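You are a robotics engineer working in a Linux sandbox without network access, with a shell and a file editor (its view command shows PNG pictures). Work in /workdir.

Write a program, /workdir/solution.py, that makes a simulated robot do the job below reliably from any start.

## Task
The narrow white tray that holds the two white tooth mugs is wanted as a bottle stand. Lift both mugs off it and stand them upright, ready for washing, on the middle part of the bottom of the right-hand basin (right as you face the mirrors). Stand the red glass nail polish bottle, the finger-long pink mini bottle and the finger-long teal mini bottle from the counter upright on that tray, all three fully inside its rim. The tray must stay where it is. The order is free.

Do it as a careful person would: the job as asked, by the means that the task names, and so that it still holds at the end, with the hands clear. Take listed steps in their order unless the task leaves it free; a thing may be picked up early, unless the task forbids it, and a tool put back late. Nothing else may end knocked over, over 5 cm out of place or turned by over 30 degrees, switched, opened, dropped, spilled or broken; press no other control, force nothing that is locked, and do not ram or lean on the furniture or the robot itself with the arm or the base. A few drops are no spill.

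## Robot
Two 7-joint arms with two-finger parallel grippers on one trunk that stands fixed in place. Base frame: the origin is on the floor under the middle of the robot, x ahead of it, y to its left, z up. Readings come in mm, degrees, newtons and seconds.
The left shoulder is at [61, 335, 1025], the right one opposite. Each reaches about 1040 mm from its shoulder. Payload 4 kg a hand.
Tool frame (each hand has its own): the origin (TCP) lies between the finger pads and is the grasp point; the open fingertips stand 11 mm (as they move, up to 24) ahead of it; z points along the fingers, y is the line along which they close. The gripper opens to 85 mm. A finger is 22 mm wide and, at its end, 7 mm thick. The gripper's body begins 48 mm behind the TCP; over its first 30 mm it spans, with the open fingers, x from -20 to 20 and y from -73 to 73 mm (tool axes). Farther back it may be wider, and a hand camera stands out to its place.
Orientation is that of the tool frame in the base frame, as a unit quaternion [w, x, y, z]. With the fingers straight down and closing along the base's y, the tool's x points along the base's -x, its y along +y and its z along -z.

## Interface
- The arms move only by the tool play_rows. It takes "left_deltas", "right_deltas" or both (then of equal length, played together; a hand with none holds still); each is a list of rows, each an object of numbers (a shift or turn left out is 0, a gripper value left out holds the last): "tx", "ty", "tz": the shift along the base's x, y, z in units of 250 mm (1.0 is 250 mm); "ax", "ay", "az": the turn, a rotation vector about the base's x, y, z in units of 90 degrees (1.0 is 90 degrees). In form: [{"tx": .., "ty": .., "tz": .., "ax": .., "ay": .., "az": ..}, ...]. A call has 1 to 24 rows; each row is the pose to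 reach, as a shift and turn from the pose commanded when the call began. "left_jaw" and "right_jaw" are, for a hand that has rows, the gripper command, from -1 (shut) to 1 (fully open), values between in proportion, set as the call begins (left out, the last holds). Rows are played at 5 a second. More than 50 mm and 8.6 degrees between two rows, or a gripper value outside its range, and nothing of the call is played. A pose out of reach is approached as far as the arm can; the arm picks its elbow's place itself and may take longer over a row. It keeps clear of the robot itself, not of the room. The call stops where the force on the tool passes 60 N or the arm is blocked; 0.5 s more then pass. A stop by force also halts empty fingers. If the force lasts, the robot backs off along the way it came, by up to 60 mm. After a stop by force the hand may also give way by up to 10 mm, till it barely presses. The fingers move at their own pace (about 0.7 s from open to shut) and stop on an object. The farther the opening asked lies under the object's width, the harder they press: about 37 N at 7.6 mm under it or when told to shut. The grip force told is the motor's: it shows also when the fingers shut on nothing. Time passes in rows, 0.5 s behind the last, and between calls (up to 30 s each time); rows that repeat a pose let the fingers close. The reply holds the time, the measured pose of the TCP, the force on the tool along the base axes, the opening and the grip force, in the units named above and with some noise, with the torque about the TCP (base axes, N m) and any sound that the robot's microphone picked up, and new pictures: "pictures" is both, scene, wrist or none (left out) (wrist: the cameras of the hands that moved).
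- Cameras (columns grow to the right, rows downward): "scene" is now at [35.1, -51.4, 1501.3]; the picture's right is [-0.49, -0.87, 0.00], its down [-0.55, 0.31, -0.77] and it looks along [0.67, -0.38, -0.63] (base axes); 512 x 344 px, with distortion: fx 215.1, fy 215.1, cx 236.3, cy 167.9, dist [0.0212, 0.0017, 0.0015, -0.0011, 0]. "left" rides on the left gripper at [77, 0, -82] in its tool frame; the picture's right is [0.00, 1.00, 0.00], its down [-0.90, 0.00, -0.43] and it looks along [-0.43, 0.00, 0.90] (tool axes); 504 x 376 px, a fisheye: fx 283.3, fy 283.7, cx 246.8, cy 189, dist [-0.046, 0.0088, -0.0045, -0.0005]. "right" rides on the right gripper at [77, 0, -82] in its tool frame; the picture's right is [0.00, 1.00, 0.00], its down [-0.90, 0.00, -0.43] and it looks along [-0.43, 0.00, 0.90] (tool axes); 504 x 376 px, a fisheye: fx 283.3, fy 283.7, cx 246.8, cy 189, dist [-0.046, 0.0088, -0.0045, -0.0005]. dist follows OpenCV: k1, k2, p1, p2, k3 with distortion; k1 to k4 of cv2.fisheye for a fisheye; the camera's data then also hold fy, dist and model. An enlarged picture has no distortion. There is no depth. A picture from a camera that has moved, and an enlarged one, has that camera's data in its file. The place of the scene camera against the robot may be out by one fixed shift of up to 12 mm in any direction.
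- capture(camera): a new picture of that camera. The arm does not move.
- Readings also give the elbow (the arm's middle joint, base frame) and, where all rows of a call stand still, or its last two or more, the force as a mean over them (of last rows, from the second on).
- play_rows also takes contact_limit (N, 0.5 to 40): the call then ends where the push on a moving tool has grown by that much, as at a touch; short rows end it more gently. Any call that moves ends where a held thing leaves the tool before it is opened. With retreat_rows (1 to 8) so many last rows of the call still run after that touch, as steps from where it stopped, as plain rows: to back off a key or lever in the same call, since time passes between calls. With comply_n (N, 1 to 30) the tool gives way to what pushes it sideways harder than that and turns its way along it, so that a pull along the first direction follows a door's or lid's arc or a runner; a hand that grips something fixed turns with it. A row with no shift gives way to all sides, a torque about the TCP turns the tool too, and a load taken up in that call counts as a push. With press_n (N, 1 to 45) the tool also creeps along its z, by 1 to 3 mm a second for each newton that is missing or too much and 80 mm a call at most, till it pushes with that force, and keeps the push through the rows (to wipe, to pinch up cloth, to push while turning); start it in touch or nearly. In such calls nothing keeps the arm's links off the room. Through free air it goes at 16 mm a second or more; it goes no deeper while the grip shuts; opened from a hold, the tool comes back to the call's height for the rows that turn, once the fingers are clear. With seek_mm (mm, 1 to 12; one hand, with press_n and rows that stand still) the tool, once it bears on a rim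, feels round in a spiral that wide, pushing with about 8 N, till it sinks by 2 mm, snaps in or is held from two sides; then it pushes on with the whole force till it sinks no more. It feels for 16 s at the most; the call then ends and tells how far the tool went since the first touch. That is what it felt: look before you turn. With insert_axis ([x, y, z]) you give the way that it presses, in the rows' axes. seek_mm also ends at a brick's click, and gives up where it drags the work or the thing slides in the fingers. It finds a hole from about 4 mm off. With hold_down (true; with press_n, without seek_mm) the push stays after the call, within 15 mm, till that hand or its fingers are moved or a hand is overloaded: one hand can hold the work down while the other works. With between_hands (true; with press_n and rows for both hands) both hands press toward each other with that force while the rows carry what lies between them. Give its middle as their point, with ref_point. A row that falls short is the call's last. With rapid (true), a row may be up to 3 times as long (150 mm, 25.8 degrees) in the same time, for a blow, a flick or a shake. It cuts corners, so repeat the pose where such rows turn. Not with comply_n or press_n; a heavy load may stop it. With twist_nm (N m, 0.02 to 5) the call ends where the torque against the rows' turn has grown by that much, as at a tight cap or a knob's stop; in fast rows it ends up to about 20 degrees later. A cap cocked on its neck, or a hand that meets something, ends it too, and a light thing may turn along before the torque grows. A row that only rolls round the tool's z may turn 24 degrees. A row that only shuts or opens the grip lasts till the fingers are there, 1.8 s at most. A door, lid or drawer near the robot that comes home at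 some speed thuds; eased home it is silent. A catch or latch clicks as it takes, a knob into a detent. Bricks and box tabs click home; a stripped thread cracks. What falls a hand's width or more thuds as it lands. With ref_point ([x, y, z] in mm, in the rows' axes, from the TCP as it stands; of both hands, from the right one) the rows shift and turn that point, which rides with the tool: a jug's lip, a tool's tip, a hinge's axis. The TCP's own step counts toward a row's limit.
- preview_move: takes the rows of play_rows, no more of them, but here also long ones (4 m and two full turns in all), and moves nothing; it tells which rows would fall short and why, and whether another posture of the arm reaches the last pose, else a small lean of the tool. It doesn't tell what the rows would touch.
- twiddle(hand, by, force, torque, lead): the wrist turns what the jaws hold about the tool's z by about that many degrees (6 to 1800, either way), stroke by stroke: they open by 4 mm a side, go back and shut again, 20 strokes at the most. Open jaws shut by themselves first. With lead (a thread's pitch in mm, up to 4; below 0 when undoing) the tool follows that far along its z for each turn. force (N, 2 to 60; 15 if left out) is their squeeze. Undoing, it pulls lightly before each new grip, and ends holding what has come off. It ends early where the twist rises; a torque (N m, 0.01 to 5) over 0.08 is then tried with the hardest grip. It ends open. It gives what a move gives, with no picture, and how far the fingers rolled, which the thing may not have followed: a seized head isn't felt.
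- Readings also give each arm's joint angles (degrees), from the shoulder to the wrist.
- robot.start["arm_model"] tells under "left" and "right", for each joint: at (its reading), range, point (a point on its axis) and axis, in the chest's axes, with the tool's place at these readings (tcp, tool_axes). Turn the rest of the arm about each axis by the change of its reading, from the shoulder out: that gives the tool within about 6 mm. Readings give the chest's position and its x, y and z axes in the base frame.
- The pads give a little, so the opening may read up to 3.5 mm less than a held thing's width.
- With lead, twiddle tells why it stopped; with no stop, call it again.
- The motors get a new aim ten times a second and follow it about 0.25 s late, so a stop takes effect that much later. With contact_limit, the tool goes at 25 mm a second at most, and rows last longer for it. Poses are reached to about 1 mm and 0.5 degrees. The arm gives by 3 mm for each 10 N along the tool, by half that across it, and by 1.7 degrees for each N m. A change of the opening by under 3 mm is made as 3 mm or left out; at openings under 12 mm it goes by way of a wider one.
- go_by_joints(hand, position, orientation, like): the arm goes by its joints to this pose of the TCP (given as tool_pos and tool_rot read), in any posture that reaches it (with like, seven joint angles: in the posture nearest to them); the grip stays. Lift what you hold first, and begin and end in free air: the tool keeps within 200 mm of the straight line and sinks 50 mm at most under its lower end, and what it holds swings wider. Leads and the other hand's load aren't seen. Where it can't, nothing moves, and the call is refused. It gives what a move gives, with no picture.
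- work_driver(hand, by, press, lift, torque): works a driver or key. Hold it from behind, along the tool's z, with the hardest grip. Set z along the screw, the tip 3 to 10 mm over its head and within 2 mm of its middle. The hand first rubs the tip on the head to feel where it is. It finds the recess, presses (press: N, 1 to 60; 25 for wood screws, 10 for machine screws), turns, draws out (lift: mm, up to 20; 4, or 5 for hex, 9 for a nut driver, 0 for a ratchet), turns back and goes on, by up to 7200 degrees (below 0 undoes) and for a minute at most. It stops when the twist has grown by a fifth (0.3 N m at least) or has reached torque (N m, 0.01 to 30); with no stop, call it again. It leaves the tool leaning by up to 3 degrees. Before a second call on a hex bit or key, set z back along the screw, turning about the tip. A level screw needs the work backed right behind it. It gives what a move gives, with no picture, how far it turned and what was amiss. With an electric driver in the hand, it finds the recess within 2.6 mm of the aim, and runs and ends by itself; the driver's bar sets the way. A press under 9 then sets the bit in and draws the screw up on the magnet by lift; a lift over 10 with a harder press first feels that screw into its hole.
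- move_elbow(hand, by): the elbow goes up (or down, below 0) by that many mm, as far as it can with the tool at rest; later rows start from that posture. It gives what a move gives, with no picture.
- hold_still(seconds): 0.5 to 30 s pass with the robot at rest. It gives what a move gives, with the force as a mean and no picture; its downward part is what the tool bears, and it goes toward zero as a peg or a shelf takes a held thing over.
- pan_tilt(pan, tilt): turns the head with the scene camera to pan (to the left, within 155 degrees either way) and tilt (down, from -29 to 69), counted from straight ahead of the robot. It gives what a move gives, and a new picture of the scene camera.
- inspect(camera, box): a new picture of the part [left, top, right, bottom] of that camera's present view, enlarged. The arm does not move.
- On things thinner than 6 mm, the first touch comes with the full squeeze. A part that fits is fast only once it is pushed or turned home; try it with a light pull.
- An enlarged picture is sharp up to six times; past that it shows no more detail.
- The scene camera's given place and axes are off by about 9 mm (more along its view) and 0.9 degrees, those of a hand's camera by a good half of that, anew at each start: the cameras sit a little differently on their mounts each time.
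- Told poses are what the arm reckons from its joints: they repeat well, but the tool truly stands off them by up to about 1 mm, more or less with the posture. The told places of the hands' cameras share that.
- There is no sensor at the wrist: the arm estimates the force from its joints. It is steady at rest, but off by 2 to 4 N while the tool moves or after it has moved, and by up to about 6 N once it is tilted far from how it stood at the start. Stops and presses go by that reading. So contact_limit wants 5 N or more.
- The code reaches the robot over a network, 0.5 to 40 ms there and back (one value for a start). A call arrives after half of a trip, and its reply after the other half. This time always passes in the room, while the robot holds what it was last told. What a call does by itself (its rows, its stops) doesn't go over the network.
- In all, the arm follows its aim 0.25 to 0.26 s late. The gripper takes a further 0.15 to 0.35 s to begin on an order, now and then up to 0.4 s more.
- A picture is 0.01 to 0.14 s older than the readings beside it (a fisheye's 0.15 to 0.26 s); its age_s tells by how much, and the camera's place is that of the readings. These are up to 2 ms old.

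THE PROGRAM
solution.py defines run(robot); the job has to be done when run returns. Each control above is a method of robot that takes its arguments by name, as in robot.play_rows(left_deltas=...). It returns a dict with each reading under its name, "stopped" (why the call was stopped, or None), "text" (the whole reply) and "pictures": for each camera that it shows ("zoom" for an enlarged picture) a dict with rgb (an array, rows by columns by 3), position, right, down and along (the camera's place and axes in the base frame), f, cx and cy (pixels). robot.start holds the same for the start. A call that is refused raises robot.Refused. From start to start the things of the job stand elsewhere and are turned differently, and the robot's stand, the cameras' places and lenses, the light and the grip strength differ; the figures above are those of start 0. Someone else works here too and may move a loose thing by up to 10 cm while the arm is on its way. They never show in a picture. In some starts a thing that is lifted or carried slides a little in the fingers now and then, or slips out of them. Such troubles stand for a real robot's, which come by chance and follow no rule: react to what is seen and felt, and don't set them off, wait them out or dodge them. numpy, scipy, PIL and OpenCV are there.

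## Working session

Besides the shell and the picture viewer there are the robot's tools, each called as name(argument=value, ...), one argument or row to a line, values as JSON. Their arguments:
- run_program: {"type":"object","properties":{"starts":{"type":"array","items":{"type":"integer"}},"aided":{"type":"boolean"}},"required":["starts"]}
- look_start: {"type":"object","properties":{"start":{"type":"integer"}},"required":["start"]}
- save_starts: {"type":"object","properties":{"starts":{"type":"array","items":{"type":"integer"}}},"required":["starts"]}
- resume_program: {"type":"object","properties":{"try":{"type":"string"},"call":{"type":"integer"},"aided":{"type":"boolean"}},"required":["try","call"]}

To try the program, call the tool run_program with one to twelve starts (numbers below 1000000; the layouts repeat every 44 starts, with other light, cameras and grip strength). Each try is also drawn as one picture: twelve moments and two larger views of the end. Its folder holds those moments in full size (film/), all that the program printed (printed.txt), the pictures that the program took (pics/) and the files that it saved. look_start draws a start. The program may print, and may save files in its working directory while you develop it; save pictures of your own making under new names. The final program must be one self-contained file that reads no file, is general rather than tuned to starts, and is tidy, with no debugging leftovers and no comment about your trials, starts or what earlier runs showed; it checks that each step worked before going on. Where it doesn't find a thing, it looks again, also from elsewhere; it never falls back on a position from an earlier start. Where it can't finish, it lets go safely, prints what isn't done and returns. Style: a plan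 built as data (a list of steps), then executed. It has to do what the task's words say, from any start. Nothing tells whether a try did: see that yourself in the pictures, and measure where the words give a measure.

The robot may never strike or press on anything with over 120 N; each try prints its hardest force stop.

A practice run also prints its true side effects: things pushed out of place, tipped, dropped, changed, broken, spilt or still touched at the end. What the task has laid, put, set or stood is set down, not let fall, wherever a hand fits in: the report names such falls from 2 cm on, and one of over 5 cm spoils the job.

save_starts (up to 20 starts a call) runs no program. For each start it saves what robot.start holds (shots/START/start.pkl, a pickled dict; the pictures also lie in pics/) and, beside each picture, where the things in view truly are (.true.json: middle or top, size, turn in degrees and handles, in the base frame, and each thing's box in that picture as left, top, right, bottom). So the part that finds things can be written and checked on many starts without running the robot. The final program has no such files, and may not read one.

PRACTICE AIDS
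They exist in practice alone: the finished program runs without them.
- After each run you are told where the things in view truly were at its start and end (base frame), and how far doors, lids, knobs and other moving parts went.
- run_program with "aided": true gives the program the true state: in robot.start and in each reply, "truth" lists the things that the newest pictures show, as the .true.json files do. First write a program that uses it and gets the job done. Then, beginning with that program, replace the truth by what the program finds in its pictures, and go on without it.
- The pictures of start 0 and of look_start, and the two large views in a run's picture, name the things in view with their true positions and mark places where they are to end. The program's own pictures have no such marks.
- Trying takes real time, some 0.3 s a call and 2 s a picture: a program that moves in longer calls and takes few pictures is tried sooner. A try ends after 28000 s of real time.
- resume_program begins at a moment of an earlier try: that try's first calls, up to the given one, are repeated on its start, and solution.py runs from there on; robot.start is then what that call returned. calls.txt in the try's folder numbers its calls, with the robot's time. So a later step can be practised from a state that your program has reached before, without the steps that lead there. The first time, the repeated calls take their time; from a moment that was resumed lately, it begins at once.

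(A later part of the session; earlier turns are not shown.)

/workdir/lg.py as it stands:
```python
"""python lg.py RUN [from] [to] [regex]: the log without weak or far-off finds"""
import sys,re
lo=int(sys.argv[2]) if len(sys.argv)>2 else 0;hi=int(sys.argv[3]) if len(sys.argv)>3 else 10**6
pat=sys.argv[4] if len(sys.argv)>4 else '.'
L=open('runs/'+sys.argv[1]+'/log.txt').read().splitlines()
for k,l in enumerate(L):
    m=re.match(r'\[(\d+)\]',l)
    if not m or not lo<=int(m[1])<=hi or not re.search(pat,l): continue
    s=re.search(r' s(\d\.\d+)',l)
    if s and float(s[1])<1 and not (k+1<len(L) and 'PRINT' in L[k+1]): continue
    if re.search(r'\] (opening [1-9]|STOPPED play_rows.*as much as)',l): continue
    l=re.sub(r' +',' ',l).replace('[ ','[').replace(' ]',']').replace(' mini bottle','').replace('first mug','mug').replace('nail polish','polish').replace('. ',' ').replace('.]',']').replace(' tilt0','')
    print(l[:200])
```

```bash
cd /workdir && ls && wc -l src/*.py && python lg.py 035_start208 95 175 | cut -c1-220
```

```text
a.txt
b.txt
ba.py
basins.py
bf.py
bt.py
build.sh
bv.py
bz.py
c14.npy
c2.npy
calshow.py
cam.py
contacts.py
dbg.py
dev.py
e1.py
e2.py
e3.py
e4.py
ed.py
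fallen.py
far.py
far2.py
fing.py
he.py
heldtest.py
hl.py
holds.py
ht.py
htest.py
htshow.py
hv.py
hview2.py
kin0.py
kin_check.py
lay.py
lay2.py
lay3.py
lay4.py
lay_a.txt
lay_b.txt
lg.py
lib0.py
meas.py
mont.py
pics
raw.py
regress.py
regress2.py
regress3.py
regshow.py
replay.py
rn2.py
rnone.py
roomshow.py
rstress.py
runs
sf.py
shots
showf.py
solution.py
src
src_old1
src_old2
src_old3
src_old4
src_old5
src_old6
src_old7
src_old8
st.py
start0
state.py
summ.py
swings.py
t.txt
t1.py
t2.py
t3.py
t37.py
t4.py
t5.py
t50.py
t50b.py
t59.py
t6.py
t7.py
t70.py
t8.py
t9.py
tab.py
tb.py
toppled.py
truecam.py
truth.py
tw.py
unused.py
v
    97 src/a_head.py
    68 src/b_model.py
   208 src/c_view.py
   243 src/d_find.py
   218 src/e_space.py
   201 src/f_joints.py
   270 src/g_visit.py
   163 src/h_plan.py
   275 src/i_hand.py
   186 src/j_watch.py
   408 src/k_job.py
  2337 total
[96] stand mug [-24.4 -44.4 827] e0.60 c0.93 s1.67 ERR [0.8 0.8 0.5]
[101] tray [236.3 151.9 929] -90.90 0.61 ERR [0.3 0.2 0] yaw 2.2
[103] TAKE pink left sur0 t54u h10 c10.9 at[-77 -337.3 868] empty[-52, -9, 38, -142, -9, 58] loaded[0, 0, 60, 0, 0, 130]
[105] stand teal [-40.9 -480.8 813] e0.60 c0.95 s1.74 ERR [5.6 0.6 0]
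[107] stand pink [-77.7 -334.9 813] e0.55 c0.98 s1.68 ERR [0.3 1.5 0]
[110] stand pink [-76.6 -335.7 813] e0.54 c0.96 s1.65 ERR [1.5 0.7 0]
[111] glide stopped in row 3 (left ha [-10 -1.7 5.9] F [-1.9 0.3 -1.3] [38 71 -10 40 63 86 69]
[111] PRINT the left hand fell short: stopped in row 3 (left hand): the force on the tool changed by as much as was asked; the commanded pose now lies on the row's line, as far along as the tool got
[118] stand mug [32 -105 827] e0.74 c0.93 s2.04 ERR [0.8 3.9 0.5]
[118] stand mug [-24.3 -42.3 827] e0.77 c0.92 s2.13 ERR [0.9 2.8 0.5]
[125] stand polish [66.2 -474.5 813] e0.68 c0.76 s1.71 ERR [0.2 -2.1 0]
[125] stand polish [66.2 -474.4 813] e0.64 c0.77 s1.64 ERR [0.2 -1.9 0]
[125] stand pink [-77 -337.7 813] e0.65 c0.83 s1.72 ERR [1.1 -1.3 0]
[125] stand teal [-45.6 -483 813] e0.57 c0.53 s1.35 ERR [0.8 -1.6 0]
[125] stand teal [-45.4 -482.8 813] e0.55 c0.54 s1.32 ERR [1 -1.4 0]
[125] SURVEY 12s {'first ': [32.0, -106.0, 827.0, 0], 'second': [-24.0, -43.0, 827.0, 0], 'nail p': [66.0, -474.0, 813.0, 0], 'pink m': [-77.0, -337.0, 813.0, 0], 'teal m': [-45.0, -483.0, 813.0, 0]}
[125] PLAN 15s [('pink m', -46.0, -10.0), ('nail p', 43.0, -7.0), ('teal m', 0.0, 10.0)]
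[130] tray [237.5 151.1 929] -93.49 0.64 ERR [1.4 -0.6 0] yaw -0.4
[132] TAKE pink left sur0 t54o h10 c11.2 at[-77 -337.1 868] empty[-52, -9, 38, -142, -9, 58] loaded[0, 0, 60, 0, 0, 130]
[134] stand teal [-40.5 -485.7 813] e0.72 c0.92 s1.90 ERR [6 -4.2 0]
[134] in sight 1.00 score 1.90 blended ERR [3.9 -2.9 0]
[136] stand pink [-75.8 -337.6 813] e0.59 c0.97 s1.73 ERR [2.2 -1.2 0]
[139] stand pink [-77.1 -336.5 813] e0.60 c0.88 s1.67 ERR [0.9 -0.1 0]
[140] glide stopped in row 3 (left ha [-8.5 -2.5 5.7] F [-2.1 0.2 -2] [38 71 -8 39 62 85 -111]
[140] PRINT the left hand fell short: stopped in row 3 (left hand): the force on the tool changed by as much as was asked; the commanded pose now lies on the row's line, as far along as the tool got
[147] stand mug [32.6 -112 827] e0.72 c0.93 s1.99 ERR [1.4 -3.1 0.5]
[147] stand mug [-23.3 -48.2 827] e0.77 c0.92 s2.13 ERR [1.9 -3 0.5]
[154] stand polish [65.7 -474 813] e0.68 c0.75 s1.71 ERR [-0.3 -1.5 0]
[154] stand polish [65.9 -473.9 813] e0.63 c0.77 s1.64 ERR [-0.1 -1.5 0]
[154] stand pink [-77.4 -337.4 813] e0.68 c0.81 s1.76 ERR [0.6 -1 0]
[154] stand teal [-45.7 -482.6 813] e0.58 c0.54 s1.38 ERR [0.8 -1.2 0]
[154] stand teal [-45.8 -482.5 813] e0.56 c0.54 s1.33 ERR [0.7 -1.1 0]
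[154] SURVEY 15s {'first ': [32.0, -110.0, 827.0, 0], 'second': [-24.0, -47.0, 827.0, 0], 'nail p': [66.0, -474.0, 813.0, 0], 'pink m': [-77.0, -337.0, 813.0, 0], 'teal m': [-46.0, -483.0, 813.0, 0]}
[154] PLAN 10s [('pink m', -46.0, -10.0), ('nail p', 43.0, -7.0), ('teal m', 0.0, 10.0)]
[159] tray [238.1 151.5 929] -93.07 0.67 ERR [2.1 -0.1 0] yaw 0.0
[159] route left 0.4s [[46.0, 151.0, 1002.0], [-20.0, -300.0, 1150.0], [-219.0, -346.0, 926.0]]
[162] TAKE pink left sur0 t54u h10 c18.8 at[-77.3 -337.2 868] empty[-52, -9, 38, -142, -9, 58] loaded[0, 0, 60, 0, 0, 130]
[164] stand teal [-41 -480.6 813] e0.61 c0.95 s1.76 ERR [5.5 0.8 0]
[166] stand pink [-79.8 -335.1 813] e0.57 c0.98 s1.70 ERR [-1.7 1.3 0]
[169] stand pink [-78.4 -336.2 813] e0.56 c0.96 s1.67 ERR [-0.3 0.3 0]
[170] glide stopped in row 3 (left ha [-8.6 -2.6 4.8] F [-1.6 -2.4 -2] [38 71 -7 40 60 85 69]
[170] PRINT the left hand fell short: stopped in row 3 (left hand): the force on the tool changed by as much as was asked; the commanded pose now lies on the row's line, as far along as the tool got
```

```bash
cd /workdir && cat src/k_job.py
```

```text
# ---------------------------------------------------------------- doing the job

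@dataclass(frozen=True)
class Sight:
    """A look by a hand camera at a point, from a distance, at a slant from the vertical and toward a heading."""
    point: tuple
    distance: float
    slant: float
    heading: float
    areas: tuple = ()

    def stops(self, linkage):
        stops = []
        for off_slant, off_heading, over in itertools.product((0, -10, 10), (0, -20, 20), (False, True)):
            slant, heading = self.slant + off_slant, self.heading + off_heading
            turn = tool_turn(heading, slant + 15, 180) if over else tool_turn(heading, slant - 15)
            eye = self.point - self.distance * tool_turn(heading, slant)[:, 2]
            extra = abs(off_slant) / 10 + abs(off_heading) / 20
            stops += [replace(stop, strain=stop.strain + extra)
                      for stop in stops_at(linkage, [Pose(eye - turn @ [77, 0, -82], turn)], ELBOW_SWINGS[::2])]
        return stops


BASIN_SIGHT = Sight((110, 20, 900), 470, 42, 0, (LEDGE, BOTTOM))
SIGHTS = (
    BASIN_SIGHT,
    Sight((50, -450, 830), 400, 32, 15, (COUNTER,)),
    Sight((130, 90, 900), 400, 42, 42, (LEDGE, BOTTOM)),
    Sight((80, -450, 830), 380, 40, -25, (COUNTER,)),
    Sight((130, 40, 900), 420, 42, -42, (LEDGE, BOTTOM)),
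    Sight((60, -430, 830), 380, 35, 55, (COUNTER,)),
    Sight((10, 0, 850), 400, 12, 0, (BOTTOM,)),
)
CAREFUL_PUSH, LIGHT_TOUCH = 14.0, 6.0                      # N


class Job:
    """The robot at work. Each kind of step of the plan is a method of the same name."""

    def __init__(self, robot):
        self.rig = Rig(robot)
        self.hands = {side: Hand(self.rig, side) for side in ("left", "right")}
        self.scene = Scene()
        self.tray_range = np.inf                           # from how far away the tray was measured

    @property
    def linkages(self):
        return [hand.linkage for hand in self.hands.values()]

    def other(self, hand):
        return next(each for each in self.hands.values() if each is not hand)

    # ---- getting about

    def in_the_open(self, hand, stops):
        return Router(hand.linkage, self.scene, hand_balls(FULL_OPENING), []).in_the_open(stops)

    def stops_aside(self, hand, angles):
        """Stops at these angles outward from the shoulder."""
        linkage = hand.linkage
        poses = [Pose(linkage.mount.place + about_z(heading) @ [380, 0, 125], tool_turn(heading + spin, 0))
                 for heading in linkage.outward * np.array(angles) for spin in (0, 90, 180, 270)]
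        return self.in_the_open(hand, stops_at(linkage, poses, ELBOW_SWINGS[::2]))

    def park(self, hand):
        if not hand.parked:
            stops = self.stops_aside(hand, (50, 65, 80)) or self.stops_aside(hand, (20, 35))
            hand.travel(stops, self.scene, self.other(hand))
            hand.parked = True

    def manages(self, hand, goals):
        """Go to one of these stops, with the other hand out of the way; returns whether there was a way."""
        try:
            self.park(self.other(hand))
            hand.travel(goals, self.scene, self.other(hand))
        except NoWay:
            return False
        return True

    def go_to_see(self, sight):
        """Bring a hand's camera to a sight; a hand that is at work already is asked first."""
        options = []
        for hand in self.hands.values():
            if stops := self.in_the_open(hand, sight.stops(hand.linkage)):
                effort = min(stop.strain for stop in stops) + hand.pose.gap(stops[0].pose)[0] / 400
                options.append((effort + 2 * hand.parked, hand.side, stops))
        for _, side, stops in sorted(options):
            if self.manages(hand := self.hands[side], stops):
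                if hand.width < FULL_OPENING - 2:
                    hand.set_opening(FULL_OPENING)
                hand.settle()
                return hand
        return None

    # ---- looking

    def find_basin(self):
        picture, (pan, tilt) = self.rig.readings["pictures"]["scene"], self.rig.readings["head pan, tilt"]
        fits = []
        for more_pan, more_tilt in ((0, -12), (25, -8), (-25, -8), (55, -8), (-55, -8), (0, 0)):
            fits.append(find_vanity(View(picture, View.told_pose(picture))))
            if fits[-1][1] > 0.33:
                break
            picture = self.rig.call("pan_tilt", pan=pan + more_pan, tilt=tilt + more_tilt)["pictures"]["scene"]
        self.rig.room = max(fits, key=lambda fit: fit[1])[0]
        for heading in (0, 25, -25):
            if hand := self.go_to_see(replace(BASIN_SIGHT, heading=heading)):
                for each in self.hands.values():
                    each.calibrate()
                correction, quality = refit_basin(hand.look())
                if quality > 0.7:
                    self.rig.room = self.rig.room @ correction
                    return
        raise Trouble("the basin was not found")

    def look_closely(self, name, pose):
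        """A thing's pose as seen from close by, or None if it isn't about there."""
        scene, shape = self.scene.moved(name, pose), SHAPES[name]
        for heading, slant in ((30, 32), (-35, 40), (0, 52)):
            if hand := self.go_to_see(Sight(tuple(pose.apply(UP * shape.height / 2)), 270, slant, heading)):
                find = find_near(hand.look(box_round(pose, shape, 35)), scene, name, 16.0)
                if find.score > (1.2 if shape is MUG else 1.0):
                    return find.pose
                if find.in_sight > 0.8:
                    break
        return None

    def note(self, seen, name, pose):
        if pose is not None and is_vacant(seen, SHAPES[name], pose.apply(UP * SHAPES[name].height / 2)[None, :2])[0]:
            seen.things[name] = self.scene.things[name] = pose

    def search(self, views, names, seen, lying):
        """Add to seen whichever of these things show in these views; doubtful ones get a closer look."""
        for name in filter(self.scene.things.__contains__, names):
            place = self.scene.things[name].place
            finds = [find_near(view, self.scene, name) for tile, view in views if tile.holds(place)]
            if finds and (find := max(finds, key=lambda find: find.score)).score > 1:
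                self.note(seen, name, find.pose)
        for name in [name for name in names if name not in seen.things]:
            finds = [find for tile, view in views for find in find_in(view, seen, SHAPES[name], tile, lying)
                     if find.score > 1]
            for find in sorted(finds, key=lambda find: -find.score - 0.3 * upright(find.pose))[:4]:
                if name not in seen.things and is_vacant(seen, find.shape, find.middle[None, :2])[0]:
                    self.note(seen, name, find.pose if find.beyond_doubt else self.look_closely(name, find.pose))

    def expected(self, name, area):
        alike = [pose for other, pose in self.scene.things.items() if SHAPES[other] is SHAPES[name]]
        return any(area.holds(pose.place) for pose in alike) if alike else area is (LEDGE if name in MUGS else COUNTER)

    def look_over(self, sight, seen, thorough):
        """Look for what is missing from seen: only where it is expected, or else everywhere and lying too."""
        wanted = {area: [name for name in SHAPES if name not in seen.things and (thorough or self.expected(name, area))]
                  for area in sight.areas}
        areas = [area for area in sight.areas if wanted[area] or (area is LEDGE and self.scene.tray is None)]
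        if areas and (hand := self.go_to_see(sight)):
            views = [(tile, hand.look(tile.corners(seen))) for area in areas for tile in area.tiles()]
            self.search(views, [name for name in SHAPES if any(name in wanted[area] for area in areas)], seen, thorough)
            if self.scene.tray is None:
                self.scene.tray = seen.tray = search_tray([each for each in views if each[0] in LEDGE.tiles()], seen)

    def survey(self):
        """Find all things anew, from more sides and in more places as long as one is missing."""
        seen = replace(self.scene, things={})
        for sight in SIGHTS[:2]:
            self.look_over(sight, seen, thorough=False)
        for name in [name for name in self.scene.things if name not in seen.things]:
            self.note(seen, name, self.look_closely(name, self.scene.things[name]))
        self.scene.things = dict(seen.things)
        for sight in SIGHTS:
            self.look_over(sight, seen, thorough=True)
        if self.scene.tray is not None and any(name in BOTTLES for name in self.things_at_tray()):
            self.look_at_tray()

    def plan(self):
        """The steps that are left. If none seems possible, look from close by, then pass the furniture closer."""
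        self.scene.slack = 0.0
        steps = make_plan(self.linkages, self.scene)
        left = [name for name in self.scene.things if not in_place(self.scene, name)]
        for slack in (0.0, 2.5, 5.0):
            if left and not steps:
                for name in left:
                    if pose := self.look_closely(name, self.scene.things[name]):
                        self.scene.things[name] = pose
                self.scene.slack, self.scene.impasses = slack, []
                steps = make_plan(self.linkages, self.scene)
        return steps

    def confirm(self, hand, name):
        """Check that a thing is about where it should be, unless it is hidden, and note its exact pose."""
        hand.settle()
        known = self.scene.things[name]
        find = find_near(hand.look(box_round(known, SHAPES[name], 30)), self.scene, name)
        if find.score > (1.1 if find.hidden else 0.7 if find.pose.gap(known)[0] < 4 else 0.9):
            self.scene.things[name] = find.pose
        elif not find.hidden:
            raise Trouble(f"the {name} isn't where it was expected")

    def check_around(self, hand, place):
        """Check on the things round a place; returns whether one of them stands otherwise than was thought."""
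        names = [name for name, pose in self.scene.things.items() if 10 < np.linalg.norm(pose.place - place) < 170]
        scene = self.scene.moved(hand.load.name, hand.pose @ hand.load.grip.held) if hand.load else self.scene
        view, changed = names and hand.look(), False
        for name in names:
            find = find_near(view, scene, name, 16.0)
            if find.score < 0.5 and find.in_sight > 0.75:
                raise Trouble(f"the {name} has been moved")
            if find.beyond_doubt and not find.hidden and find.pose.gap(scene.things[name])[0] > 7:
                self.scene.things[name], changed = find.pose, True
        return changed

    def things_at_tray(self):
        return [name for name, pose in self.scene.things.items() if tray_margin(self.scene.tray, pose.place) > -30]

    def look_at_tray(self, _step=None):
        """Measure the tray and what stands on it. Unless it has moved, its closest measurement holds."""
        scene, known, names = self.scene, self.scene.tray, self.things_at_tray()
        near = np.arange(-20, 21, 2.5)
        guesses = np.r_[known.place[:2], azimuth(known.turn[:, 0])] + grid(near, near, np.arange(-24, 25, 4))
        for distance, heading in itertools.product((290,) if names else (195, 240, 290), (0, 35, -35)):
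            if not (hand := self.go_to_see(Sight(tuple(known.place), distance, 38, heading))):
                continue
            view = hand.look(known.apply(grid([-95, 95], [-60, 60], [0, 70])))
            finds = {name: find for name in names if (find := find_near(view, scene, name, 16.0)).score > 0.85}
            scene.things.update({name: find.pose for name, find in finds.items()})
            tray, quality = find_tray(view, scene, guesses)
            if quality < 0.35:
                continue
            if distance > self.tray_range and np.less(known.gap(tray), (9, 4)).all():
                scene.things.update({name: find.pose.shifted(known.place - tray.place) for name, find in finds.items()})
            else:
                scene.tray, self.tray_range = tray, distance
            return
        scene.tray, self.tray_range = None, np.inf
        raise Trouble("the tray isn't where it was expected")

    # ---- taking

    def go_to_take(self, name, spot):
        """Go to where the best of the ways to bring a thing to a spot begins; returns its first visit."""
        tried = []
        for _, take, leave in itertools.islice(ways_to_bring(self.linkages, self.scene, name, spot), 150):
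            hand, postures = self.hands[take.side], np.array([take.exit.angles, leave.entries[0].angles])
            if len(tried) > 15 or any(joint_distance(postures, others).max() < 0.6 for others in tried):
                continue
            tried.append(postures)
            balls = loaded_balls(SHAPES[name], take.grip)
            router = Router(hand.linkage, self.scene.moved(name), balls, [], take.grip.held)
            if router.route(take.exit, leave.entries) and self.manages(hand, take.entries):
                return take
        self.scene.impasses.append((self.scene.things[name].place, spot.place))
        raise Trouble(f"no hand can bring the {name} to its place")

    def approach(self, name, visit):
        """Bring the open fingers round a thing, looking on the way; returns False if it stands too far off for that."""
        hand, planned = self.hands[visit.side], self.scene.things[name]
        hand.set_opening(visit.grip.opening(taking=True))
        if self.check_around(hand, planned.place):
            return False
        for leg in (visit.empty_way[0], 0 * UP):
            self.confirm(hand, name)
            moved = self.scene.things[name].place - planned.place
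            if np.linalg.norm(moved) > 7:
                return False
            hand.way_out.insert(0, hand.pose)
            hand.go(visit.tool.shifted(moved + leg), contact_limit=CAREFUL_PUSH)
        return True

    def take(self, step):
        name = step.name
        for again in range(4):
            visit = self.go_to_take(name, step.target(self.scene))
            self.scene.failures.append(visit.tool)
            if self.approach(name, visit):
                break
            if not again:
                self.scene.failures.pop()
        else:
            raise Trouble(f"the {name} can't be got at")
        hand, grip = self.hands[visit.side], visit.grip
        hand.set_opening(0)
        off = hand.pose.inverse().apply(self.scene.things[name].place) - grip.held.place
        grip = replace(grip, held=grip.held.shifted(off * [1, 0, 1]))
        if abs(hand.width + 1.5 - grip.width) > 4 + 0.1 * grip.width or hand.width < 0.3 * grip.width:
            hand.set_opening(grip.opening(taking=True))
            raise Trouble(f"the fingers did not shut on the {name}")
        self.scene.failures.pop()
        self.scene = self.scene.moved(name)
        hand.take_up(name, grip)
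        self.lift_out(hand, visit.loaded_way)

    def lift_out(self, hand, way):
        """Lift the load and bring it into free air; if it has sunk in the fingers, go higher where there is room."""
        hand.way_out = [hand.pose.shifted(shift) for shift in way]
        hand.glide(hand.way_out[0])
        hand.follow_load()
        sunk = hand.load.origin.place[2] + LIFT - (hand.pose @ hand.load.grip.held).place[2]
        for more in np.arange(sunk, 6, -4):
            higher = hand.pose.shifted(more * UP)
            places = np.linspace(higher.place, hand.way_out[1].place, 8)
            if np.isfinite(self.scene.risk(hand_balls(hand.width), places, higher.turn)).all():
                hand.way_out[0] = higher
                break
        else:
            hand.way_out.pop(0)
        hand.back_out()

    # ---- leaving

    def site_for(self, hand, spot):
        return Site([hand.linkage], self.scene, hand.load.name, spot, [hand.load.grip], taking=False)

    def carry(self, hand, spot):
        """Go to where the best way to leave the load on a spot begins; returns that visit."""
        for visit in self.site_for(hand, spot).options_from(hand.angles):
            if self.manages(hand, visit.entries):
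                return visit
        raise Trouble(f"the {hand.load.name} can't be set down there as it is held")

    def go_to_leave(self, hand, spot):
        """Bring the load just over a spot, anew if it slides much; returns the visit and the pose it is to rest in."""
        hand.follow_load()
        for tries_left in (3, 2, 1, 0):
            visit = self.carry(hand, spot)
            resting = visit.tool @ visit.grip.held
            if (hand.follow_load() or self.check_around(hand, spot.place)) and tries_left:
                continue
            for leg in (visit.loaded_way[0], LIFT * UP):
                hand.way_out.insert(0, hand.pose)
                hand.go((resting @ hand.load.grip.held.inverse()).shifted(leg), contact_limit=CAREFUL_PUSH)
            if not (hand.follow_load() and tries_left):
                break
        return visit, resting

    def put_down(self, hand, spot, most_early=LIFT):
        """Lower the load till it is felt to stand, no more than so many mm early; then let go and look."""
        visit, resting = self.go_to_leave(hand, spot)
        name, grip = hand.load.name, hand.load.grip
        tool = resting @ grip.held.inverse()
        hand.way_out.insert(0, tool.shifted(LIFT * UP))
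        hand.go(tool.shifted(LIFT * UP), contact_limit=CAREFUL_PUSH)
        for depth in (7, 16):
            if hand.glide(tool.shifted(-depth * UP), stride=2.5, contact_limit=LIGHT_TOUCH):
                break
        early = hand.pose.place[2] - tool.place[2]
        if early > most_early:
            raise Trouble(f"the {name} met something {early:.0f} mm above its place")
        hand.load, self.scene = None, self.scene.moved(name, spot)
        hand.way_out = [hand.pose.shifted(shift) for shift in visit.empty_way]
        hand.set_opening(grip.opening(taking=False))
        hand.back_out()
        self.confirm(hand, name)

    def leave(self, step):
        hand = next(hand for hand in self.hands.values() if hand.load)
        try:
            self.put_down(hand, step.target(self.scene), 6.5 if step.on_tray else LIFT)
        except Snagged:
            origin, tool = hand.load.origin, hand.load.origin @ hand.load.grip.held.inverse()
            self.put_down(hand, origin)
            self.scene.failures.append(tool)
            raise

    def resting_places(self, hand):
        """While a hand has a load, the spots where that can be set down as it is held; the last ones lean a little."""
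        spots = RELAY_SPOTS + MUG_SPOTS + [hand.load.origin]
        leans = [Pose(4 * UP, from_vector(12 * axis)) for axis in about_z([0, 90, 180, 270])[..., 0]]
        for spot in spots + [spot @ lean for spot in spots for lean in leans]:
            if hand.load and is_free(self.scene, hand.load.name, spot):
                if np.isfinite(self.site_for(hand, spot).least_cost()):
                    yield spot

    def empty_the_hands(self):
        """Set down whatever is held, at worst right where the hand is, and get the hands into free air."""
        for hand in self.hands.values():
            attempt(hand.back_out)
            for spot in itertools.islice(self.resting_places(hand), 12) if hand.load else ():
                attempt(self.put_down, hand, spot)
                attempt(hand.back_out)
            if hand.load:
                attempt(hand.lower_and_let_go)


def attempt(action, *arguments):
    """Do something and tell what got in the way; returns whether nothing did."""
    try:
        action(*arguments)
        return True
    except Trouble as trouble:
        print(trouble)
        return False


def run(robot):
    job = Job(robot)
    if attempt(job.find_basin):
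        for _ in range(12):
            if attempt(job.survey):
                plan = job.plan()
                if not plan:
                    break
                for step in plan:
                    if not attempt(getattr(job, step.action), step):
                        break
            job.empty_the_hands()
        for hand in job.hands.values():
            attempt(job.park, hand)
    undone = [name for name in SHAPES if not in_place(job.scene, name)]
    print("Not in place: " + ", ".join(undone) if undone else "Everything is in place.")
```

```bash
cd /workdir && cat src/a_head.py src/b_model.py src/e_space.py
```

```text
"""Move two tooth mugs from their tray into the basin and stand three small bottles on the tray.

Lengths are in mm and angles in degrees. Once the right-hand basin has been found, all work is done
in its frame: the origin lies on the floor under the middle of its bottom, u points to the wall,
v to the left and z up.
"""
import copy
import functools
import heapq
import itertools
from dataclasses import dataclass, field, replace

import cv2
import numpy as np
from scipy.ndimage import map_coordinates
from scipy.spatial import cKDTree
from scipy.spatial.transform import Rotation

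UP = np.array([0.0, 0.0, 1.0])


# ---------------------------------------------------------------- geometry

def unit(vectors):
    vectors = np.asarray(vectors, float)
    return vectors / np.maximum(np.linalg.norm(vectors, axis=-1, keepdims=True), 1e-9)


def about_z(degrees):
    a = np.radians(np.asarray(degrees, float))
    c, s, o = np.cos(a), np.sin(a), np.zeros_like(a)
    return np.stack([c, -s, o, s, c, o, o, o, o + 1], -1).reshape(a.shape + (3, 3))


def about_y(degrees):
    a = np.radians(np.asarray(degrees, float))
    c, s, o = np.cos(a), np.sin(a), np.zeros_like(a)
    return np.stack([c, o, s, o, o + 1, o, -s, o, c], -1).reshape(a.shape + (3, 3))


def from_vector(degrees):
    return Rotation.from_rotvec(degrees, degrees=True).as_matrix()


def to_vector(matrix):
    return Rotation.from_matrix(matrix).as_rotvec(degrees=True)


def ramp(values, zero, one):
    return np.clip((values - zero) / (one - zero), 0, 1).astype(np.float32)


def grid(*axes):
    return np.stack(np.meshgrid(*axes, indexing="ij"), -1).reshape(-1, len(axes)).astype(float)


def combined(rows, values):
    """Every row with every one of the values after it."""
    return np.c_[np.repeat(rows, len(values), 0), np.tile(values, len(rows))]


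@dataclass
class Pose:
    """A place and an orientation; the columns of turn are the frame's axes."""
    place: np.ndarray
    turn: np.ndarray

    def __matmul__(self, other):
        return Pose(self.place + self.turn @ other.place, self.turn @ other.turn)

    def inverse(self):
        return Pose(-self.turn.T @ self.place, self.turn.T)

    def apply(self, points):
        return np.asarray(points, float) @ self.turn.T + self.place

    def shifted(self, by):
        return Pose(self.place + by, self.turn)

    def toward(self, other, part):
        swing = to_vector(other.turn @ self.turn.T)
        return Pose(self.place + (other.place - self.place) * part, from_vector(swing * part) @ self.turn)

    def gap(self, other):
        """Distance and angle to another pose."""
        return np.linalg.norm(other.place - self.place), np.linalg.norm(to_vector(other.turn @ self.turn.T))


def flat_pose(u, v, yaw=0.0, z=0.0):
    return Pose(np.array([u, v, z], float), about_z(yaw))


def tool_turn(heading, tilt, roll=0.0):
    """Fingers leaning by tilt from straight down toward heading; with no roll the camera is underneath."""
    return about_z(heading) @ about_y(-tilt) @ np.diag([-1.0, 1.0, -1.0]) @ about_z(roll)


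# ---------------------------------------------------------------- the furniture, in the basin's frame

COUNTER_Z, BOTTOM_Z, LEDGE_Z, TRAY_FLOOR_Z, TRAY_RIM_Z = 813.0, 827.0, 925.0, 929.0, 937.0
COUNTER_FRONT_U, WALL_U = -97.0, 288.0
BASIN_FRONT_U, BASIN_BACK_U, BASIN_HALF_V, BASIN_CORNER, LEDGE_FRONT_U = -112.0, 278.0, 290.0, 40.0, 135.0
OTHER_BASIN_V = 690.0
PLUG, PLUG_RADIUS = np.array([38.0, 0.0, 828.0]), 31.0
TAP = np.array([195.0, -5.0, LEDGE_Z])
MIRROR_U, MIRROR_RADIUS, MIRROR_ROUND_Z, MIRROR_VS = 175.0, 216.0, 1416.0, (-65.0, 525.0)
TRAY_HALF_LENGTH, TRAY_HALF_WIDTH, TRAY_CORNER, TRAY_WALL = 75.0, 39.0, 30.0, 3.0


# ---------------------------------------------------------------- the things

@dataclass(frozen=True)
class Shape:
    """A thing that is round about its axis; heights count from its foot."""
    height: float
    solids: tuple          # (low, high, radius): cylinders that enclose it
    flanks: tuple          # (low, high, radius there, radius there): straight sides
    rings: tuple           # (height, radius, the way it faces, weight): circular edges
    sections: tuple        # (height, radius): discs within it that hide what lies beyond
    bands: tuple           # (colour, low, high, radius, upward slope, weight), the telling colour first
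    colour_weight: float
    grip_height: float
    grip_width: float
    play: float            # how much wider than that the fingers stand when they come or go
    bore: float = -np.inf  # the radius of its hollow

    @property
    def radius(self):
        return self.solids[0][2]

    @property
    def lying_height(self):
        return min(self.radius, 28.3) if self.flanks[0][0] < 20 else 14.0


def mini_bottle(colour, label):
    return Shape(92.0, ((0, 74, 15.3), (74, 92, 12.0)), ((3, 63, 15.0, 15.0), (78, 91, 12.0, 11.7)),
                 ((1, 14.6, "down", 1), (17, 15.2, "out", 1), (56, 15.2, "out", 1), (76, 12.0, "out", 0.6),
                  (91.7, 11.3, "up", 1.5)),
                 ((1, 14.5), (64, 14.5), (91, 11.3)),
                 ((colour, 3, 14, 15, 0, 2), (colour, 58, 64, 15, 0, 1), (colour, 66, 69, 13.5, 0.15, 1),
                  (label, 22, 52, 15, 0, 1), ("pale", 79, 89, 12, 0, 1)),
                 1.0, 55.0, 30.0, 15.0)


MUG = Shape(75.0, ((0, 75, 30.0),), ((12, 73, 26.9, 29.7),),
            ((74.3, 29.7, "up", 1), (74.6, 27.2, "up", 1), (1, 25.8, "down", 0.4), (5, 24.2, "inside", 0.7)),
            ((1, 25.5), (74.5, 29.5)),
            (("pale", 25, 65, 28, 0, 1),), 0.3, 52.0, 58.0, 18.0, 27.0)
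POLISH = Shape(70.0, ((0, 36, 18.0), (36, 70, 7.5)), ((41, 68, 7.3, 6.1),),
               ((69.3, 5.6, "up", 1), (36.5, 7.4, "out", 1)),
               ((69, 5.6),),
               (("red", 8, 24, 14, 0, 0.8), ("red", 30, 34, 11, 1, 1.2), ("dark", 42, 66, 6.5, 0, 1.5)),
               1.0, 65.0, 14.0, 18.0)
SHAPES = {
    "first mug": MUG,
    "second mug": MUG,
    "nail polish": POLISH,
    "pink mini bottle": mini_bottle("pink", "pale"),
    "teal mini bottle": mini_bottle("teal", "dark"),
}
MUGS = [name for name, shape in SHAPES.items() if shape is MUG]
BOTTLES = [name for name in SHAPES if name not in MUGS]


# ---------------------------------------------------------------- room to move in

WALL_NORMALS = np.float32(unit([(-1, 0, 0), (0, -1, 0), (1, 0, 0), (1, 1, 0), (0, 1, 0)]))
WALL_DISTANCES = np.float32([WALL_U, 1005, 1150, 1005, 900])    # mirrors, door, shower, toilet, vacuum cleaner
FURNITURE_BOXES = (
    ((COUNTER_FRONT_U, -1200, 0), (400, 1200, COUNTER_Z)),
    ((BASIN_FRONT_U, OTHER_BASIN_V - BASIN_HALF_V, 0), (400, 1200, LEDGE_Z)),
    ((100, OTHER_BASIN_V - 160, 0), (400, 1200, 1100)),
    ((-105, BASIN_HALF_V, 0), (400, 1200, 860)),           # a rag between the basins
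    ((COUNTER_FRONT_U, -1200, 0), (400, -635, 905)),       # a hair dryer and other clutter
    ((170, -1200, 0), (400, -680, 1100)),
)
FURNITURE_RODS = (
    ((170, -5, 1006), (105, -5, 1002), 12),                # the tap's spout and lever
    ((105, -5, 1002), (80, -5, 980), 12),
    ((175, -5, 1052), (132, -5, 1048), 12),
    ((200, -100, 935), (235, -335, 935), 14),              # a squeegee on the ledge
    ((220, -215, 940), (283, -225, 1105), 16),
    ((248, -596, 825), (248, -660, 825), 25),              # the dryer's plug
)
HOLLOW_PROFILES = (                                        # outward direction, then (distance, z) from foot to rim
    ((-1, 0), ((0, BOTTOM_Z), (72, BOTTOM_Z), (92, 860), (100, LEDGE_Z))),
    ((1, 0), ((100, BOTTOM_Z), (122, 860), (LEDGE_FRONT_U, LEDGE_Z))),
    *(((0, side), ((160, BOTTOM_Z), (211, 857), (278, LEDGE_Z))) for side in (-1, 1)),
)
TOWEL_HOOK = np.array([270.0, 268.0, 1490.0])
TOWEL_HEM = np.array([[280, 160, 1113], [225, 173, 997], [193, 198, 1019], [167, 243, 1055], [192, 298, 1055],
                      [278, 311, 985], [281, 370, 1105]], float)
TOWEL_WAIST = np.array([[278, 198, 1240], [225, 193, 1240], [195, 211, 1240], [167, 236, 1240], [155, 301, 1240],
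                        [241, 325, 1240], [282, 342, 1240]], float)


def to_box(points, low, high):
    outside = np.maximum(np.float32(low) - points, points - np.float32(high))
    return np.sqrt(np.square(np.maximum(outside, 0)).sum(-1)) + np.minimum(outside.max(-1), 0)


def to_rod(points, start, end, radius):
    offset, along = points - np.float32(start), np.float32(end) - np.float32(start)
    offset = offset - np.clip(offset @ along / (along @ along), 0, 1)[..., None] * along
    return np.sqrt(np.square(offset).sum(-1)) - radius


def to_cylinder(points, low, high, radius, bore=-np.inf):
    from_axis = np.hypot(points[..., 0], points[..., 1])
    radial = np.maximum(from_axis - radius, bore - from_axis)
    axial = np.maximum(low - points[..., 2], points[..., 2] - high)
    return np.hypot(np.maximum(radial, 0), np.maximum(axial, 0)) + np.minimum(np.maximum(radial, axial), 0)


def to_walls(points):
    return (points @ WALL_NORMALS.T + WALL_DISTANCES).min(-1)


def hollow_walls():
    """The planes that bound the basin's hollow, as inward normals and offsets."""
    normals, offsets = [], []
    for outward, profile in HOLLOW_PROFILES:
        for (near, low), (far, high) in zip(profile, profile[1:]):
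            normals.append(unit(np.r_[np.multiply(outward, low - high), far - near]))
            offsets.append(normals[-1] @ np.r_[np.multiply(outward, near), low])
    return np.float32(normals), np.float32(offsets)


def to_furniture(points):
    normals, offsets = hollow_walls()
    aside = to_box(points[..., :2], (BASIN_FRONT_U + 35, 35 - BASIN_HALF_V), (WALL_U, BASIN_HALF_V - 35)) - 30
    block = to_box(np.stack([aside, points[..., 2]], -1), (-900, 0), (0, LEDGE_Z - 5)) - 5
    parts = [np.maximum(block, (points @ normals.T - offsets).min(-1)), to_walls(points),
             to_cylinder(points - np.float32(PLUG), -20, 21, PLUG_RADIUS + 2),
             to_cylinder(points - np.float32(TAP), -10, 143, 25)]
    parts += [to_box(points, *box) for box in FURNITURE_BOXES] + [to_rod(points, *rod) for rod in FURNITURE_RODS]
    for v in MIRROR_VS:
        beside = np.hypot(points[..., 1] - v, np.maximum(MIRROR_ROUND_Z - points[..., 2], 0)) - MIRROR_RADIUS
        parts.append(np.maximum(beside, MIRROR_U - points[..., 0]))
    return np.min(parts, 0)


@functools.cache
def towel_sheet():
    """Points all over the towel that hangs between the mirrors."""
    hem, waist = (np.concatenate([np.linspace(a, b, 16) for a, b in zip(ring, ring[1:])])
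                  for ring in (TOWEL_HEM, TOWEL_WAIST))
    return np.concatenate([np.linspace(hem, waist, 24), np.linspace(waist, TOWEL_HOOK, 12)]).reshape(-1, 3)


class DistanceField:
    """A distance function, tabulated inside a box."""

    def __init__(self, exact, low, high, step):
        self.exact, self.low, self.step = exact, np.float32(low), step
        axes = [np.arange(a, b, step) for a, b in zip(low, high)]
        slices = [exact(np.float32(grid([u], *axes[1:]))) for u in axes[0]]
        self.table = np.reshape(slices, [len(axis) for axis in axes])

    def __call__(self, points):
        cells = (points - self.low) / self.step
        values = map_coordinates(self.table, np.moveaxis(cells, -1, 0), order=1, cval=np.nan)
        beyond = np.isnan(values)
        if beyond.any():
            values[beyond] = self.exact(points[beyond])
        return values


@functools.cache
def furniture_field():
    return DistanceField(to_furniture, (-500, -800, 790), (310, 560, 1460), 7.0)


@functools.cache
def towel_field():
    sheet = cKDTree(towel_sheet())
    near = DistanceField(lambda points: np.minimum(sheet.query(points, distance_upper_bound=100)[0], 100),
                         (50, 60, 890), (310, 470, 1560), 7.0)
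    near.exact = lambda points: 100.0
    return near


def sight_gaps(distances, eye, points):
    """How closely the line of sight to each point passes what a distance field describes."""
    return distances(np.float32(np.linspace(eye, points, 40))).min(0)


def finger_tip(width):
    """How far the fingertips stand ahead of the grasp point."""
    return np.sqrt(57.5 ** 2 - (width / 2 - 5.5) ** 2) - 33


def finger_balls(width):
    """Balls (x, y, z, radius; tool frame) that fill both fingers at this opening."""
    half, tip = width / 2, finger_tip(width)
    balls = [(x, half + 3.5, tip - back, 3.5) for x in (-7.5, 0, 7.5) for back in (3.5, 11, 19)]
    balls += [(x, half + 6.5, tip - back, 6.5) for x in (-4.5, 4.5) for back in (22, 32)]
    balls += [(x, half + 8, tip - 44.5, 7) for x in (-12, 0, 12)]
    knuckle = np.linspace((half + 25.7, tip - 51), (30 + 0.4 * width, -85), 3)
    balls += [(x, y, z, 9) for x in (-5, 5) for y, z in knuckle]
    balls += [(x, half / 2 + 10, tip / 2 - 60, 7) for x in (-12, 12)]
    return np.float32(balls + [(x, -y, z, radius) for x, y, z, radius in balls])


def finger_blocks(width):
    """The corners of blocks (tool frame) that cover what the hand's own camera sees of it."""
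    half, tip = width / 2, finger_tip(width)
    blocks = [grid([-11, 11], [half, half + 7], [tip, tip - 38]),
              grid([-7, 7], [half + 6, half + 14], [tip - 10, tip - 50]),
              np.r_[grid([-20, 20], [half + 1, half + 15], [tip - 38, tip - 48]), grid([-20, 20], [5, 20], [-85])],
              np.r_[grid([-14, 14], [half + 8, half + 34], [tip - 44, tip - 54]),
                    grid([-14, 14], [25, 40 + 0.4 * width], [-88])],
              grid([-20, 20], [0, 28], [-48, -85])]
    return blocks + [block * [1, -1, 1] for block in blocks]


BODY_BALLS = np.float32(
    [(x, y, -62, 14) for x in (-6, 6) for y in (-16, 16)]
    + [(0, y, -100, 34) for y in (-10, 10)] + [(0, 0, z, 42) for z in (-130, -160)]
    + [(0, 0, z, 48) for z in (-195, -230, -270, -309)]
    + [(-42, y, z, 14) for y in (-10, 10) for z in (-74, -95)]
    + [(x, y, z, 15) for x in (70, 86) for y in (-12, 12) for z in (-77, -92)] + [(50, 0, -105, 20)]
    + [(60, y, -165, 24) for y in (-25, 0, 25)])


def hand_balls(*widths):
    return np.concatenate([finger_balls(width) for width in widths] + [BODY_BALLS])


def thing_balls(shape, pose):
    """Balls that line a thing's surface."""
    balls = []
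    for low, high, radius in shape.solids:
        size = min(radius, 8.0)
        for height in np.linspace(low + size, high - size, max(2, round((high - low) / 18))):
            ring = circle(UP * height, radius - size, max(1, round((radius - size) / 2)))[0]
            balls.append(np.c_[pose.apply(ring), np.full(len(ring), size)])
    return np.float32(np.concatenate(balls))


def carried(balls, places, turns):
    """The balls' middles under each of many poses."""
    return balls[:, :3] @ np.swapaxes(np.float32(turns), -1, -2) + np.float32(places)[..., None, :]


def to_thing(points, shape, pose):
    local = (points - np.float32(pose.place)) @ np.float32(pose.turn)
    return np.min([to_cylinder(local, *solid, shape.bore) for solid in shape.solids], 0)


@dataclass
class Scene:
    """What is known of the loose things."""
    things: dict = field(default_factory=dict)
    tray: Pose = None
    failures: list = field(default_factory=list)           # tool poses at which something went wrong
    impasses: list = field(default_factory=list)           # pairs of places between which no route was found
    slack: float = 0.0                                     # how much farther off the furniture is taken to be

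    def moved(self, name, pose=None):
        """A copy with that thing at another pose, or taken away."""
        things = {other: place for other, place in self.things.items() if other != name}
        return replace(self, things=things if pose is None else {**things, name: pose})

    def gaps(self, points, radii):
        """For each hard thing, the least gap between it and each set of balls."""
        gaps = [furniture_field()(points) + self.slack]
        gaps += [to_thing(points, SHAPES[name], pose) for name, pose in self.things.items()]
        if self.tray is not None:
            local = (points - np.float32(self.tray.place)) @ np.float32(self.tray.turn)
            corner = np.array([TRAY_HALF_LENGTH, TRAY_HALF_WIDTH, TRAY_RIM_Z - TRAY_FLOOR_Z])
            gaps[0] = np.minimum(gaps[0], to_box(local, -corner, corner))
        return np.array([(gap - radii).min(-1) for gap in gaps])

    def risk(self, balls, places, turns):
        """The cost of having these balls at each pose: little in free air, more in the towel, most by hard things."""
        points = carried(balls, places, turns)
        gaps, cloth = self.gaps(points, balls[:, 3]), (towel_field()(points) - balls[:, 3]).min(-1)
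        hard = np.where(gaps > 1.0, 14 * np.exp(-np.maximum(gaps, 0) / 6), np.inf)
        return hard.sum(0) + np.square(np.maximum(15 - cloth, 0) / 14)
```

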